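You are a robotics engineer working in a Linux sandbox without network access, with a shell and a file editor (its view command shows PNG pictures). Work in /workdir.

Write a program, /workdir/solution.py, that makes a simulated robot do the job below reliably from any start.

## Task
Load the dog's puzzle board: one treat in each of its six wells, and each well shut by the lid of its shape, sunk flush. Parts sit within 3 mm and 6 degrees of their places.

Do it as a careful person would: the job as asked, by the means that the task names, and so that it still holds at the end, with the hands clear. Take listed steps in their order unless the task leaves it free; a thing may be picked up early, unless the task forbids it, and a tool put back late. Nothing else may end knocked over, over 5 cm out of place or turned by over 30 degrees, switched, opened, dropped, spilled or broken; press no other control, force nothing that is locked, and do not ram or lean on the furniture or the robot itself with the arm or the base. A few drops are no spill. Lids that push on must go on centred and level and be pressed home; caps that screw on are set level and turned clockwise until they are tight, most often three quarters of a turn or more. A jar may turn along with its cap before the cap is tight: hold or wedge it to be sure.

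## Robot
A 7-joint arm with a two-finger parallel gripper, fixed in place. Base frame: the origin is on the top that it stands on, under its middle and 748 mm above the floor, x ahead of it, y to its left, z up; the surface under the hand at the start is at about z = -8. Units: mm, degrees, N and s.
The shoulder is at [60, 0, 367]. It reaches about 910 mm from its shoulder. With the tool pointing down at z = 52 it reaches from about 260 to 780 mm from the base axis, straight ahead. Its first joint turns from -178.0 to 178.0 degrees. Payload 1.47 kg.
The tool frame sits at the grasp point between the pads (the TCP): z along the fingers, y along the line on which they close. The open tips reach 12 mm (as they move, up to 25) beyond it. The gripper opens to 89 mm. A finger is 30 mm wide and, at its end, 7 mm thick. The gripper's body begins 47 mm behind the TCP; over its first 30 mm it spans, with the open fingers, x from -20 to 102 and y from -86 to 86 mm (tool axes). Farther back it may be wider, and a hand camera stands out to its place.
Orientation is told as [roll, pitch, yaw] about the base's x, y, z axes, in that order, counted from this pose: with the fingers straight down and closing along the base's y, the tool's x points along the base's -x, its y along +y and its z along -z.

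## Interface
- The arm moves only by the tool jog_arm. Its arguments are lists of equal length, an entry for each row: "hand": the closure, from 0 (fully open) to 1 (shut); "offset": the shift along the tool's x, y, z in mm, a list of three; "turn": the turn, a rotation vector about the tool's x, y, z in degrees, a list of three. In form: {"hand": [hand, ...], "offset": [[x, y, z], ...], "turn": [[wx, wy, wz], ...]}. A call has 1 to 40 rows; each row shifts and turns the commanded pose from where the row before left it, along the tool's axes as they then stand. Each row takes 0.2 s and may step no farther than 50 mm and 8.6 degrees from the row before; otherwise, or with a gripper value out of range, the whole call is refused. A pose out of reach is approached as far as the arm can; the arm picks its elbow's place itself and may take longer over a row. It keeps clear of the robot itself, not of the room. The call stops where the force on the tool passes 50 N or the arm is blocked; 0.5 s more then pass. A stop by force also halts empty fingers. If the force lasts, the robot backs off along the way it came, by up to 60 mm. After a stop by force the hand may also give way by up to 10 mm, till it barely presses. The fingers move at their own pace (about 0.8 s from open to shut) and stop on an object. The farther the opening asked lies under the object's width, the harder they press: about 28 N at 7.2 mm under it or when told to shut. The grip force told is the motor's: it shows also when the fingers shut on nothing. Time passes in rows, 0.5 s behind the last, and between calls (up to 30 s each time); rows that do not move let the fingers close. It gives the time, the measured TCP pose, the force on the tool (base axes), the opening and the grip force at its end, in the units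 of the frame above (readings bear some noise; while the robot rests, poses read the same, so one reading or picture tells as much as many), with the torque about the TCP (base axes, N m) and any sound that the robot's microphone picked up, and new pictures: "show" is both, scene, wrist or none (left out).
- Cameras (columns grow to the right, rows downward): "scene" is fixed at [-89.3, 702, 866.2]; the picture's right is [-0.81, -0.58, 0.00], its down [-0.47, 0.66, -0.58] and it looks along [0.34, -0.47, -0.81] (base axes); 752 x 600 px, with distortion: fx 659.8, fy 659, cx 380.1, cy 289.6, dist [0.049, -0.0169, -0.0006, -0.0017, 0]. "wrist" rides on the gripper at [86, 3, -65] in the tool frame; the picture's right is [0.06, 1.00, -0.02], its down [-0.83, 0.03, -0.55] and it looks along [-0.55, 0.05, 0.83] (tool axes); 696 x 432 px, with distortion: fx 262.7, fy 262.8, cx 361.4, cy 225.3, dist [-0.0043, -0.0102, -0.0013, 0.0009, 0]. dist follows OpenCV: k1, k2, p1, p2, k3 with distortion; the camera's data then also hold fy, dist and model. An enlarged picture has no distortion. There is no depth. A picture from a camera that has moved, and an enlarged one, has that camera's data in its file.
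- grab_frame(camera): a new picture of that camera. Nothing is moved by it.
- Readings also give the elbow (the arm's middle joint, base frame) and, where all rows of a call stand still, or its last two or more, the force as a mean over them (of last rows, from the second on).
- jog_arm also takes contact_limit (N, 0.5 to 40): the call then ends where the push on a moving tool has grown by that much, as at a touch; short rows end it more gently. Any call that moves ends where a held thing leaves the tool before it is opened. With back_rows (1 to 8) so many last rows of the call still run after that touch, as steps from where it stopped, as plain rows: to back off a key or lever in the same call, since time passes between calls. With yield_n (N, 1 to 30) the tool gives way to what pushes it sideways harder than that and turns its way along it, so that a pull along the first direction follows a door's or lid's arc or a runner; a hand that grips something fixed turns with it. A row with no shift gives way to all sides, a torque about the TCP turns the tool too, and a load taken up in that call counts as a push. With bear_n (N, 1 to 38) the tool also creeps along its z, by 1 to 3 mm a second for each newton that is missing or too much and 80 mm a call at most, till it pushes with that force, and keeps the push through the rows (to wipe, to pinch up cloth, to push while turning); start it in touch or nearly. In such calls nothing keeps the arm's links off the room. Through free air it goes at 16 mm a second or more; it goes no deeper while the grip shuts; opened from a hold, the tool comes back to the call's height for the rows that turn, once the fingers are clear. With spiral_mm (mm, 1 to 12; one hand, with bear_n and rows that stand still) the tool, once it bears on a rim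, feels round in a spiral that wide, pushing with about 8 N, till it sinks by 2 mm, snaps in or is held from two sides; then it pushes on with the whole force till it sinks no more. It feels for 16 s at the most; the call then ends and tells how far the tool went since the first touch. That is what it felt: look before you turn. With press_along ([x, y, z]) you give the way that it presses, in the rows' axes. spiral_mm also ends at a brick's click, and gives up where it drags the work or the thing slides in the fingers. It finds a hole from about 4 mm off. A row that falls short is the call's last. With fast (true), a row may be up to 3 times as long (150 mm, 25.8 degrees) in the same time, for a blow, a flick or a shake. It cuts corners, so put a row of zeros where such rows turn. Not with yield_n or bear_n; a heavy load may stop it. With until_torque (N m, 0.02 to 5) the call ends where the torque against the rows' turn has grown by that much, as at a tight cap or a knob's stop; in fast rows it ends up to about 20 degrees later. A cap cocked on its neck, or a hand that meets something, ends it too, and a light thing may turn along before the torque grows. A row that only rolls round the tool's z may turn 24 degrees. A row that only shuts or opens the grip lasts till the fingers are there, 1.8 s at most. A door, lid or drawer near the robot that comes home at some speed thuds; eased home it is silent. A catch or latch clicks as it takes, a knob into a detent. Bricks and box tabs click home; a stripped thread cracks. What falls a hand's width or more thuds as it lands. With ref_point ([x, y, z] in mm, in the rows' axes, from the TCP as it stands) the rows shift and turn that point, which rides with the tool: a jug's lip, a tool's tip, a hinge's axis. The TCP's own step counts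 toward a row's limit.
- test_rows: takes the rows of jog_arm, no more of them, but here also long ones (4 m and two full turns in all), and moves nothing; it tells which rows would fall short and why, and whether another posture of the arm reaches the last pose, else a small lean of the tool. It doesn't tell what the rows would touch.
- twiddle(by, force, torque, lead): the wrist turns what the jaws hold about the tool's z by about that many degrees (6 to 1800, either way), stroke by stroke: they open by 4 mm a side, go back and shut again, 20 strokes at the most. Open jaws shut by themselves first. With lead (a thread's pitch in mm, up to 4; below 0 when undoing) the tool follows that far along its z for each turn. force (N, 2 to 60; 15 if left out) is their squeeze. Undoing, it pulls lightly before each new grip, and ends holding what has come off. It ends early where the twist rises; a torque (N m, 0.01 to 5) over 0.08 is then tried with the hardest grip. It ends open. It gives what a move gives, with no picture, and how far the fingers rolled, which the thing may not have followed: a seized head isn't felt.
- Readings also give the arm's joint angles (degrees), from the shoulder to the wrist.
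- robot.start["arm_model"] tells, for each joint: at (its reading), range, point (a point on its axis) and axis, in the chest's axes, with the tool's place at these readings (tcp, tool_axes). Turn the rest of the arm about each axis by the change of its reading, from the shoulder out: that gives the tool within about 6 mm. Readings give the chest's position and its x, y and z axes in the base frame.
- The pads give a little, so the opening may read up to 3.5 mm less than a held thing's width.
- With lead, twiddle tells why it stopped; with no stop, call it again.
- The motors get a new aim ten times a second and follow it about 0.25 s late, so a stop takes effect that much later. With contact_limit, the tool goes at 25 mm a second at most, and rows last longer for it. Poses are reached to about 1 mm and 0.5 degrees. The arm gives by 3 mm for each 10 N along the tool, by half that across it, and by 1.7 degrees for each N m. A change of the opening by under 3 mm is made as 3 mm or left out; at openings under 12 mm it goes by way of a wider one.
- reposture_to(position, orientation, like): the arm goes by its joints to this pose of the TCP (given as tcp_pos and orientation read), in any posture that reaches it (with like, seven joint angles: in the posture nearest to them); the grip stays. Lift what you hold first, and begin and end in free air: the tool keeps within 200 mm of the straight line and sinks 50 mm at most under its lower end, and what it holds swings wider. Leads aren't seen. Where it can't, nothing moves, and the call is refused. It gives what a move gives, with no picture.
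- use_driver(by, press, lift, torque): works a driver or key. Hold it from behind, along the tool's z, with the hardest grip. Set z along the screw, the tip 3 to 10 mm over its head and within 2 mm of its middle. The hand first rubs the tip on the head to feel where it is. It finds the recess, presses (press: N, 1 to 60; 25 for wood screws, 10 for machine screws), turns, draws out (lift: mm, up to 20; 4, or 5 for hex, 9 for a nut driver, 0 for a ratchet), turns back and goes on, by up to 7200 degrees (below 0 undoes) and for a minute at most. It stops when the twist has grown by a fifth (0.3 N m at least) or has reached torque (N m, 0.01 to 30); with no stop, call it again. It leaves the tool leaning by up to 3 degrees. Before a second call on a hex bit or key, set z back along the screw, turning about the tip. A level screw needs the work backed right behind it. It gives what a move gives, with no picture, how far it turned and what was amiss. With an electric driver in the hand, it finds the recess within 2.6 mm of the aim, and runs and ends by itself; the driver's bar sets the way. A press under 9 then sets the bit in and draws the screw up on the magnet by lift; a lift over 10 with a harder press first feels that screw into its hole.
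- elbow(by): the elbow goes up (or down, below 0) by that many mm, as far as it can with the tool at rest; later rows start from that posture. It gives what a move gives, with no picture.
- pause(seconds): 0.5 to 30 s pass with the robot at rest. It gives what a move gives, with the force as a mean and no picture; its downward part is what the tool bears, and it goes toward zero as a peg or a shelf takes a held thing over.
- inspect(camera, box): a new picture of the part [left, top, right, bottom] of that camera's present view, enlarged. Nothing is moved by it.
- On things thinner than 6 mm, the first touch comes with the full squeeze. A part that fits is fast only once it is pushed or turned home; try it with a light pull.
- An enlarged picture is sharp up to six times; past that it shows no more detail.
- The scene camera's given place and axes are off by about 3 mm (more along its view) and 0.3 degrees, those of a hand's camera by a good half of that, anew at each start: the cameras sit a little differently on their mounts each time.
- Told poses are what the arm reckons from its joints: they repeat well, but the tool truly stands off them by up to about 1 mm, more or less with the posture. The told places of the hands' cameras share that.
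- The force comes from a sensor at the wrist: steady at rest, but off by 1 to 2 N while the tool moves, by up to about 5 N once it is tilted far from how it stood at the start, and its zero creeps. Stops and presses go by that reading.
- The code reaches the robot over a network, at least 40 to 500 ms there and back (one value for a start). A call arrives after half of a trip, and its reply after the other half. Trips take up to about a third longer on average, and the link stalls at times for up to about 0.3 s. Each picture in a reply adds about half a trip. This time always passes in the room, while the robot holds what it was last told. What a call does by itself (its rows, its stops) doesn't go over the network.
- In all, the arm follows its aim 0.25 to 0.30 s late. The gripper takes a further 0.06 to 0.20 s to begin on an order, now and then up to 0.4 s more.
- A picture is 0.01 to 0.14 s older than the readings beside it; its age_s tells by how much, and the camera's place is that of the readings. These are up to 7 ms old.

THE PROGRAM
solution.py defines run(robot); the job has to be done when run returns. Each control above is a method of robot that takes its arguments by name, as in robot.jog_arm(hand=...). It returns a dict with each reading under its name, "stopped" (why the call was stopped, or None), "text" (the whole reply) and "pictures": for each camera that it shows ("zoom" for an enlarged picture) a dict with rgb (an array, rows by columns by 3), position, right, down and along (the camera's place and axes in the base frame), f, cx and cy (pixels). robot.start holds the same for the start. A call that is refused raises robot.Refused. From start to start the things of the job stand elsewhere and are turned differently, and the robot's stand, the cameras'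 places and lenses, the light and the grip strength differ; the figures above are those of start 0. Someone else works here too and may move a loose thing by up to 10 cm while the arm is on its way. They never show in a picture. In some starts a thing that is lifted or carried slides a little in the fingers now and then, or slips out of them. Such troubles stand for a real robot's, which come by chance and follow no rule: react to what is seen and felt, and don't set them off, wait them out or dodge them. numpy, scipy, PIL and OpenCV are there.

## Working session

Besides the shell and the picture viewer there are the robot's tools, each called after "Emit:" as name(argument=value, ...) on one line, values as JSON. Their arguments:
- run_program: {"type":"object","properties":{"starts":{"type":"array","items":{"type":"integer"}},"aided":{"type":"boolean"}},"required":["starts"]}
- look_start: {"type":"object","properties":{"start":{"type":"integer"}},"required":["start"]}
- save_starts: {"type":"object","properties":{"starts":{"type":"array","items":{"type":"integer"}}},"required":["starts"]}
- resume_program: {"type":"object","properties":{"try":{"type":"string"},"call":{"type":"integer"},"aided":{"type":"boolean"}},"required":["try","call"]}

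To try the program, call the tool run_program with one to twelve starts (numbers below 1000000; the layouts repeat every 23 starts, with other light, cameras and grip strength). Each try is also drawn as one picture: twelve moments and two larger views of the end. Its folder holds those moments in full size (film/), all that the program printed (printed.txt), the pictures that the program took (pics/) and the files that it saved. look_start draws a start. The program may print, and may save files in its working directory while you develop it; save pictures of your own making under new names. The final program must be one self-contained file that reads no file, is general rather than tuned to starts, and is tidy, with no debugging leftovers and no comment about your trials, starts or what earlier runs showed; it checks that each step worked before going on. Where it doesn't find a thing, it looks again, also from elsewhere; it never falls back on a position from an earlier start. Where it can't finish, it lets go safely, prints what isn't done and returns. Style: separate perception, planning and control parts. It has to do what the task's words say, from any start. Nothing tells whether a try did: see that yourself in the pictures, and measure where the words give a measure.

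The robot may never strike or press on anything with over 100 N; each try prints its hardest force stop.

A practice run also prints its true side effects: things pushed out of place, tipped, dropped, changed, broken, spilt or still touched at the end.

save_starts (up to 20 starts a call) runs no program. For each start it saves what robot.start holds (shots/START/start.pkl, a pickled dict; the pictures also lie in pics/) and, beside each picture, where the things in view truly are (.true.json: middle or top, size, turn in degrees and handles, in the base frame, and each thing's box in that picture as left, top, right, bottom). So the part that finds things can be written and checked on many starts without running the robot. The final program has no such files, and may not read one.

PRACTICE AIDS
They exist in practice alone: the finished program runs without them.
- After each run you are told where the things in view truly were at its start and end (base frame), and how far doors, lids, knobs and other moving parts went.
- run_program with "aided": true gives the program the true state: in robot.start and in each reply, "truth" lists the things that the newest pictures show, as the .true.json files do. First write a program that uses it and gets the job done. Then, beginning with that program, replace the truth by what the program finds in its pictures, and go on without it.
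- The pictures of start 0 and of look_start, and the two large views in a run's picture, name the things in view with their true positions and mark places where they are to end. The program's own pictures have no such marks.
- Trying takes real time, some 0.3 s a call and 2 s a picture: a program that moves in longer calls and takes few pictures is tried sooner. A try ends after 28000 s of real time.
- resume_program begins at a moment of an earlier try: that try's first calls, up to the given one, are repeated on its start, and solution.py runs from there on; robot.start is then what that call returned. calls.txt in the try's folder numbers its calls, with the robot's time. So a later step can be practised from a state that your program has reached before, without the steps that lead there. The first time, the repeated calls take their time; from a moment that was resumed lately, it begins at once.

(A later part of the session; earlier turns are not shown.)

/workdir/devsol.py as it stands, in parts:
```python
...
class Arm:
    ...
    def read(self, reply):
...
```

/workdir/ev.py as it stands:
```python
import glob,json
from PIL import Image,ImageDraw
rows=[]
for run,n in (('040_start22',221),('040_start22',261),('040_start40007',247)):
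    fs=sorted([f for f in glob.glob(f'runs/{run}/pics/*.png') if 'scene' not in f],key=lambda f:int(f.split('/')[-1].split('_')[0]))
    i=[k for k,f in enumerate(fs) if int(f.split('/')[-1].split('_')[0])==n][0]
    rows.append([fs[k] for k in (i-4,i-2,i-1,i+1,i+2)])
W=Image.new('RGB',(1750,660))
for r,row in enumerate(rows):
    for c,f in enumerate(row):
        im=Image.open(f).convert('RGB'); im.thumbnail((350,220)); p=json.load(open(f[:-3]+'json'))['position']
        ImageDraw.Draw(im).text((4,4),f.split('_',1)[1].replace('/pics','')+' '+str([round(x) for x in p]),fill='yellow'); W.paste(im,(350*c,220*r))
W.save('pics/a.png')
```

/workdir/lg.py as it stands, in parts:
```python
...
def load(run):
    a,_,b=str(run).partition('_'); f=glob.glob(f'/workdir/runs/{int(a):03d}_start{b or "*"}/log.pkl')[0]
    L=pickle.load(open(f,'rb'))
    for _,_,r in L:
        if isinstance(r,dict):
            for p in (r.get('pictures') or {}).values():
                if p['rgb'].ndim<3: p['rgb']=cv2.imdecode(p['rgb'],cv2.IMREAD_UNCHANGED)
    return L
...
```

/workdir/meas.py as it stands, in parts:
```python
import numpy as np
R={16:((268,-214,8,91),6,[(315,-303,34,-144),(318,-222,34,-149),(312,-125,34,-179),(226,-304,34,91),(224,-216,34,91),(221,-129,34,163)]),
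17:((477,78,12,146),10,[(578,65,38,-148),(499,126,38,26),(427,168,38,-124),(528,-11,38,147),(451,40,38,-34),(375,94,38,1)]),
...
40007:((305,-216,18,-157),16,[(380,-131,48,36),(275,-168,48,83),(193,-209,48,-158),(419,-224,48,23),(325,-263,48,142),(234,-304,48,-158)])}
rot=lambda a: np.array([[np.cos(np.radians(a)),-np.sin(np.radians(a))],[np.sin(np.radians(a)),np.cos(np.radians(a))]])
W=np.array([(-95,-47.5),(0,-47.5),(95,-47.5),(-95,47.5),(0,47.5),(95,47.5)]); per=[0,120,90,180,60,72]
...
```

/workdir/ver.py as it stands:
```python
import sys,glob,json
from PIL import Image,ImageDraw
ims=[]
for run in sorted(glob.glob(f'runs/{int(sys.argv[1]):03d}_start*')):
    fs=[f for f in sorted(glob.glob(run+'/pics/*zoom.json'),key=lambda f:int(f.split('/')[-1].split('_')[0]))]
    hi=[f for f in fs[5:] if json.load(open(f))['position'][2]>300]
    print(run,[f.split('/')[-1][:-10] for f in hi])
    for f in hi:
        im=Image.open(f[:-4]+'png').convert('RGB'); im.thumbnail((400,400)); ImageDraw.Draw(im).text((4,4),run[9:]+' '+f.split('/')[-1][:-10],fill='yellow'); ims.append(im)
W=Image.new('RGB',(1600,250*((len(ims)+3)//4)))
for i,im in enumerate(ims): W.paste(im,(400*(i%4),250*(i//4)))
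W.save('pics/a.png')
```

```bash
cd /workdir && python3 ver.py 41 && python3 - <<'EOF'
import re
s=open('meas.py').read()
new='''R={1167:((477,78,12,146),10,[(579,65,38,-149),(498,126,38,26),(427,167,38,-124),(527,-12,38,146),(452,40,38,86),(375,94,38,1)]),
1398:((247,327,17,-80),16,[(187,409,44,-92),(196,327,44,40),(218,230,44,101),(275,423,44,100),(292,336,44,-140),(305,248,44,64)]),
1629:((442,192,10,-125),8,[(456,295,38,-157),(404,228,38,-4),(350,141,38,145),(535,242,38,-124),(481,165,38,175),(426,86,38,163)]),
1860:((547,64,13,-123),11,[(560,173,42,-107),(496,86,42,117),(452,8,42,57),(644,120,42,-122),(589,36,42,57),(537,-44,42,-51)]),
2091:((403,104,8,-124),6,[(416,203,34,-104),(367,139,34,-4),(316,55,34,146),(490,153,34,55),(441,78,34,-65),(389,3,34,164)]),
2322:((365,-52,17,50),15,[(339,-162,47,-93),(416,-80,47,-69),(469,-6,47,-40),(261,-98,47,51),(325,-19,47,-10),(393,62,47,-22)]),
2542:((449,-138,11,-30),9,[(347,-132,38,51),(417,-179,38,90),(506,-222,38,150),(392,-53,38,151),(472,-98,38,90),(551,-147,38,-173)]),
2773:((506,-24,19,120),17,[(597,-84,47,36),(559,-5,47,-120),(501,86,47,-61),(512,-133,47,120),(464,-48,47,60),(413,39,47,47)]),
3005:((453,162,15,149),13,[(560,154,43,42),(473,211,43,29),(396,252,43,-121),(511,71,43,149),(429,121,43,89),(349,168,43,-139)]),
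23020:((547,64,13,-123),11,[(561,174,42,-121),(496,86,42,116),(452,7,42,57),(644,120,42,-123),(590,36,42,57),(538,-45,42,-52)])}
'''
exec('import numpy as np\n'+new+s[s.index('rot=lambda'):])
import glob,json
for run in ('1167','1860','2322','2542'):
    run='runs/041_start'+run
    z=sorted(int(f.split('/')[-1].split('_')[0]) for f in glob.glob(run+'/pics/*zoom.png'))
    L=[l.strip().replace(' s ',' ').replace('jog_arm','j') for l in open(run+'/calls.txt')]; I=[i for i,l in enumerate(L) if 'inspect' in l]
    for k,n in list(enumerate(z))[5:-1]:
        if json.load(open(f'{run}/pics/{n:03d}_zoom.json'))['position'][2]>300: print(run[9:],z[k-2:k+3],' | '.join(L[I[k-1]:I[k]+1]))
EOF
```

```text
runs/041_start1167 ['165', '253', '358']
runs/041_start1398 ['159', '304']
runs/041_start1629 ['156', '298']
runs/041_start1860 ['174', '208', '331']
runs/041_start2091 ['160', '318']
runs/041_start23020 ['169', '314']
runs/041_start2322 ['166', '202', '322']
runs/041_start2542 ['160', '170', '316']
runs/041_start2773 ['150', '314']
runs/041_start3005 ['158', '314']
1167 scale 0.967  xy 0.7  z 1.0  turn 1
1398 scale 0.950  xy 1.3  z 0.5  turn 1
1629 scale 0.986  xy 1.5  z 0.4  turn 1
1860 scale 1.043  xy 1.5  z 0.3  turn 1
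2091 scale 0.940  xy 1.4  z 0.2  turn 1
2322 scale 1.072  xy 1.4  z 0.2  turn 1
2542 scale 0.961  xy 1.9  z 0.2  turn 1
2773 scale 1.030  xy 1.7  z 0.9  turn 1
3005 scale 1.006  xy 1.6  z 0.2  turn 0
23020 scale 1.049  xy 1.7  z 0.5  turn 1
start1167 [156, 162, 165, 169, 171] 132 255.8 inspect | 133 258.9 j | 134 259.1 grab_frame | 135 259.6 inspect
start1167 [244, 246, 253, 257, 259] 208 389.9 inspect | 209 391.1 j | 210 397.1 j | 211 398.4 j | 212 399.9 j | 213 404.4 j | 214 404.7 grab_frame | 215 405.1 inspect
start1860 [165, 170, 174, 177, 179] 140 283.4 inspect | 141 287.2 j | 142 287.6 grab_frame | 143 288.1 inspect
start1860 [201, 204, 208, 211, 213] 170 342.4 inspect | 171 343.7 j | 172 347.1 j | 173 347.4 grab_frame | 174 347.9 inspect
start2322 [154, 160, 166, 169, 172] 130 241.5 inspect | 131 244.6 j | 132 246.8 reposture_to | 133 251.3 j | 134 251.4 grab_frame | 135 251.8 inspect
start2322 [195, 198, 202, 205, 207] 164 302.7 inspect | 165 303.7 j | 166 308.1 j | 167 308.3 grab_frame | 168 308.6 inspect
start2542 [152, 157, 160, 164, 166] 129 242.8 inspect | 130 246.1 j | 131 246.2 grab_frame | 132 246.6 inspect
start2542 [164, 166, 170, 174, 179] 137 255.6 inspect | 138 256.8 j | 139 260.6 j | 140 260.7 grab_frame | 141 261.1 inspect
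```

View /workdir/pics/a.png

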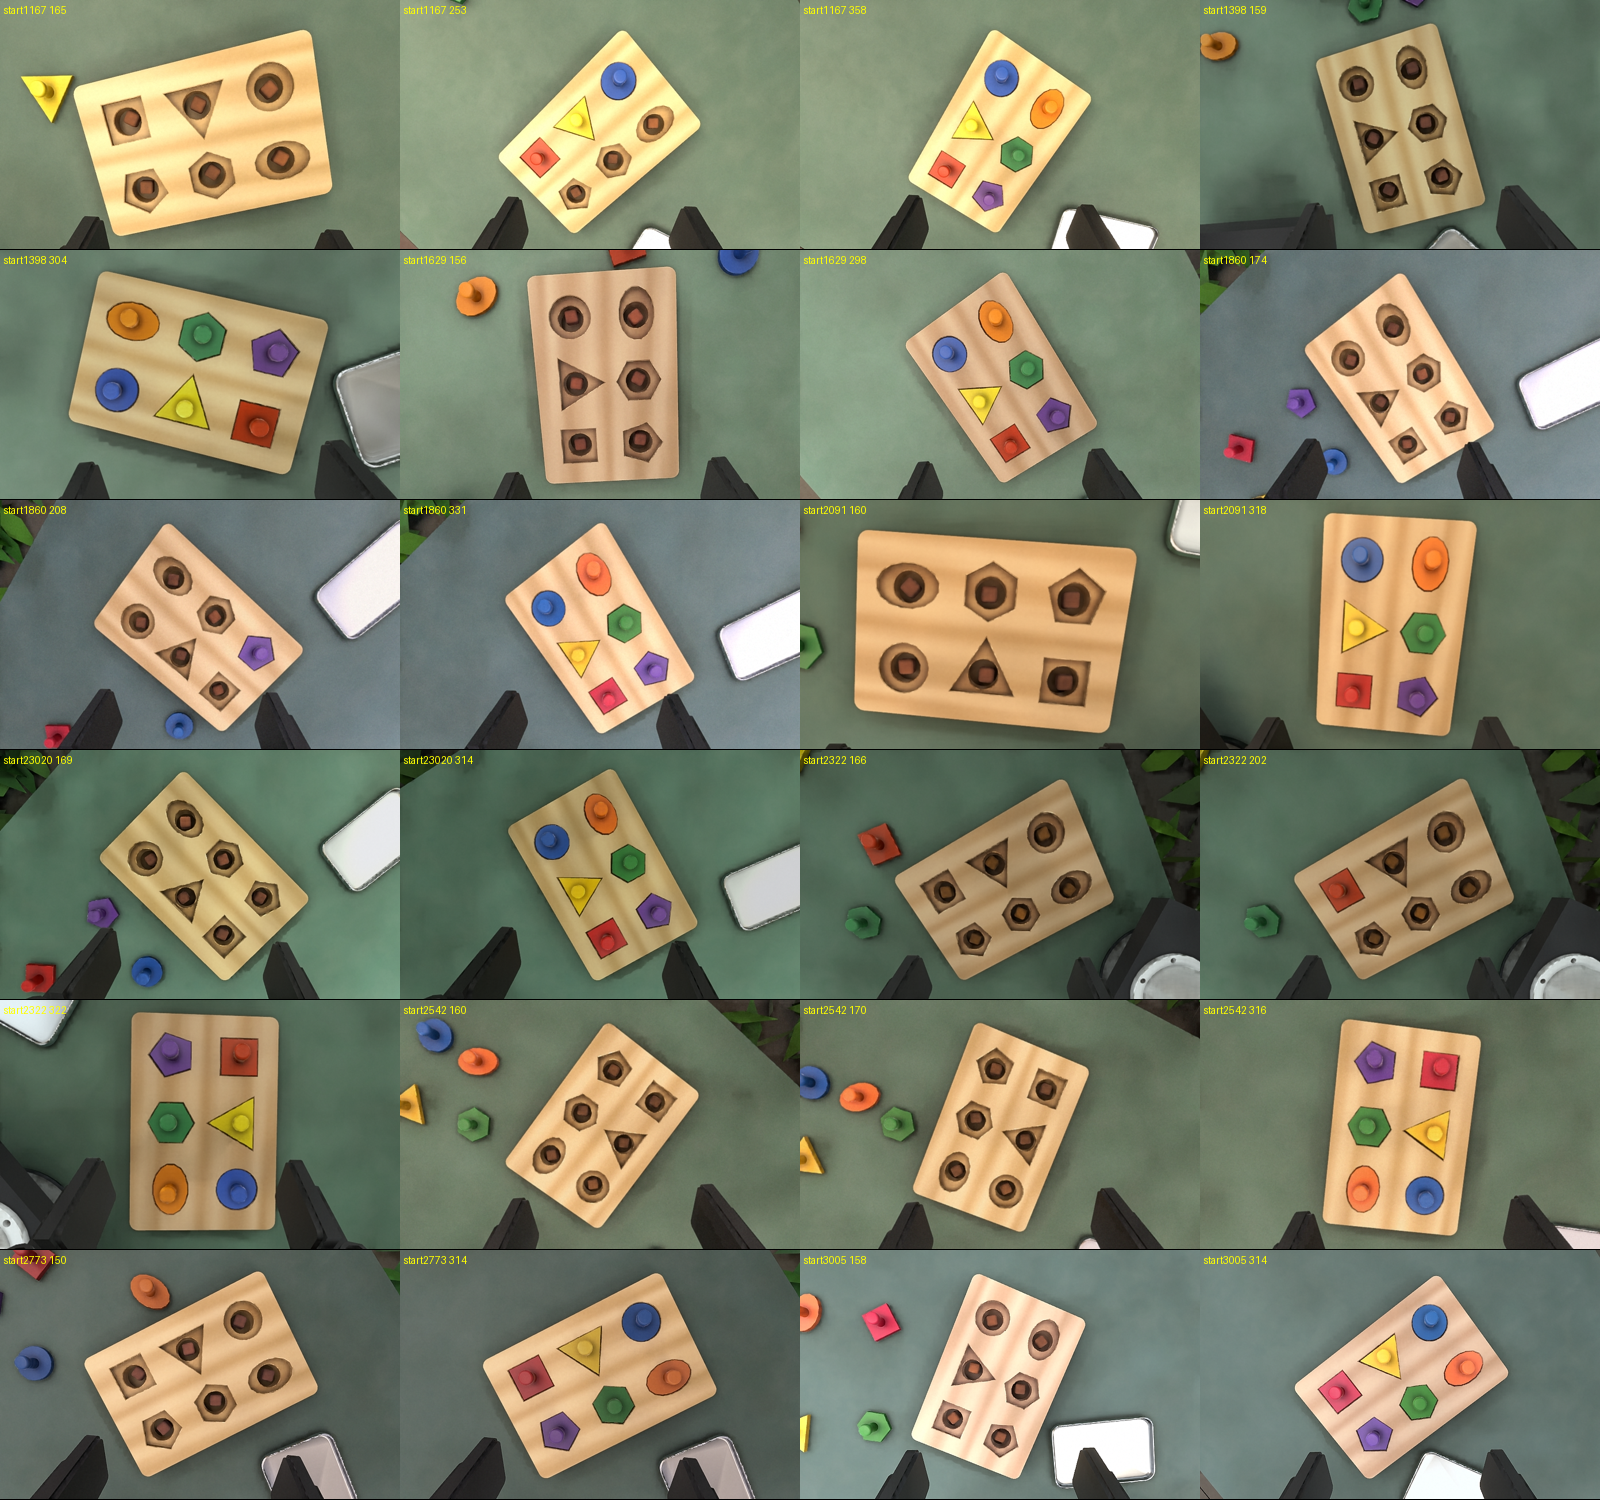

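```bash
cd /workdir && sed -i "s/(('040_start22',221),('040_start22',261),('040_start40007',247))/(('041_start1167',253),('041_start1860',208),('041_start2322',202),('041_start2542',170))/; s/(1750,660)/(1750,880)/" ev.py && python3 ev.py; cmp solution.py runs/041_start3005/solution.py && echo same
```

```text
same
```

View /workdir/pics/a.png

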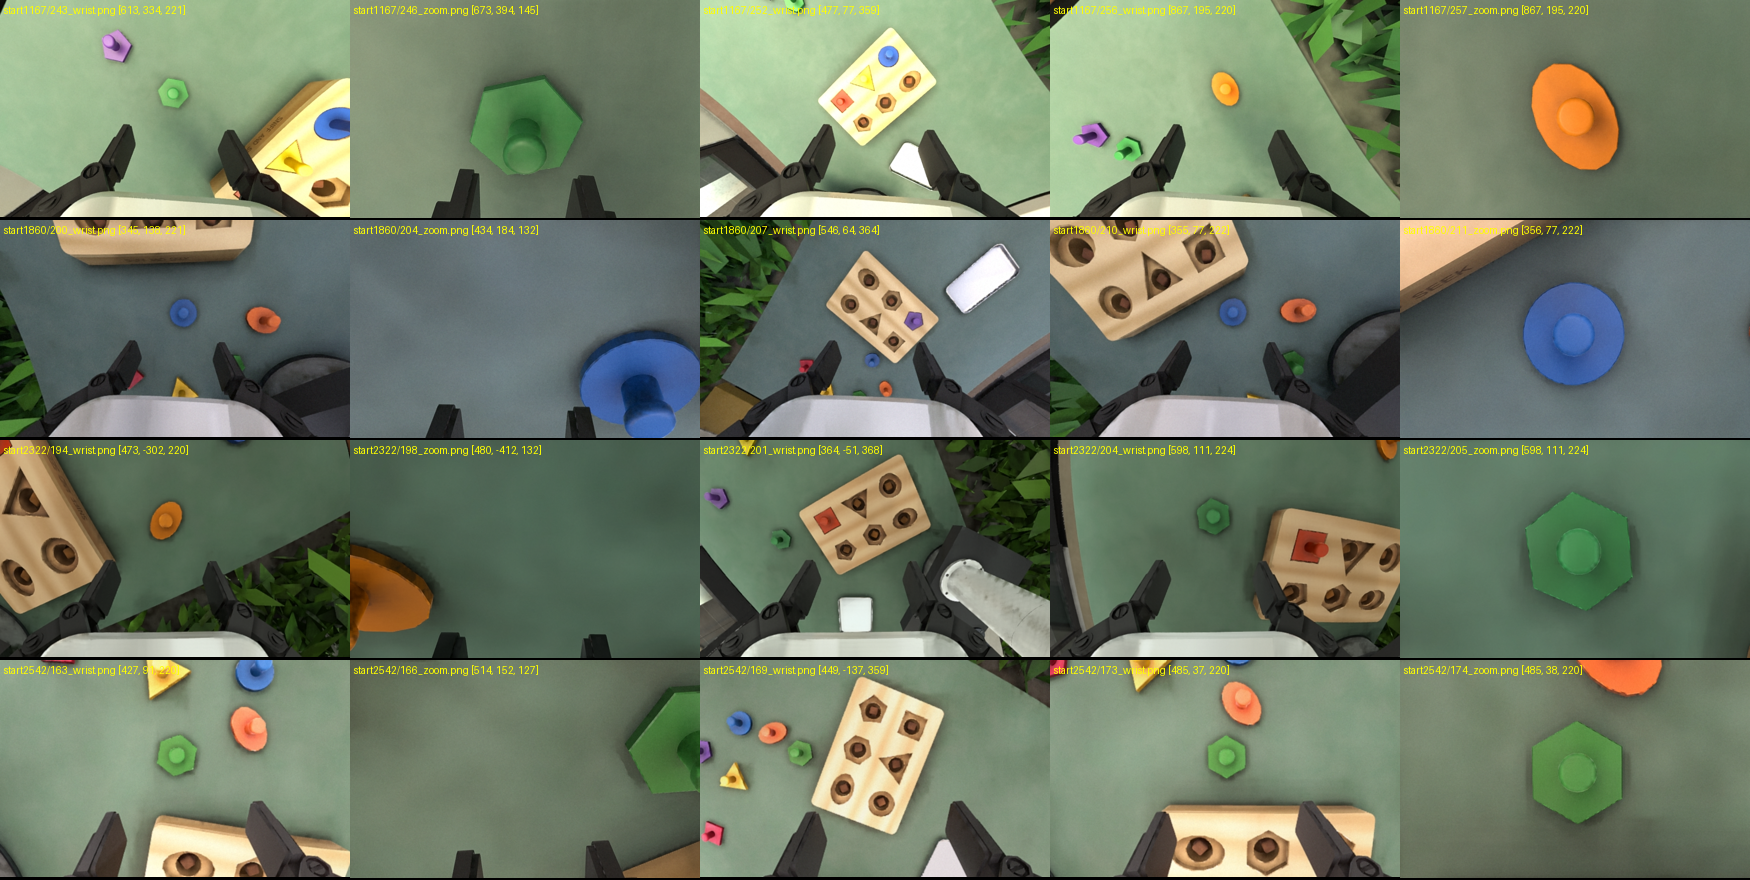

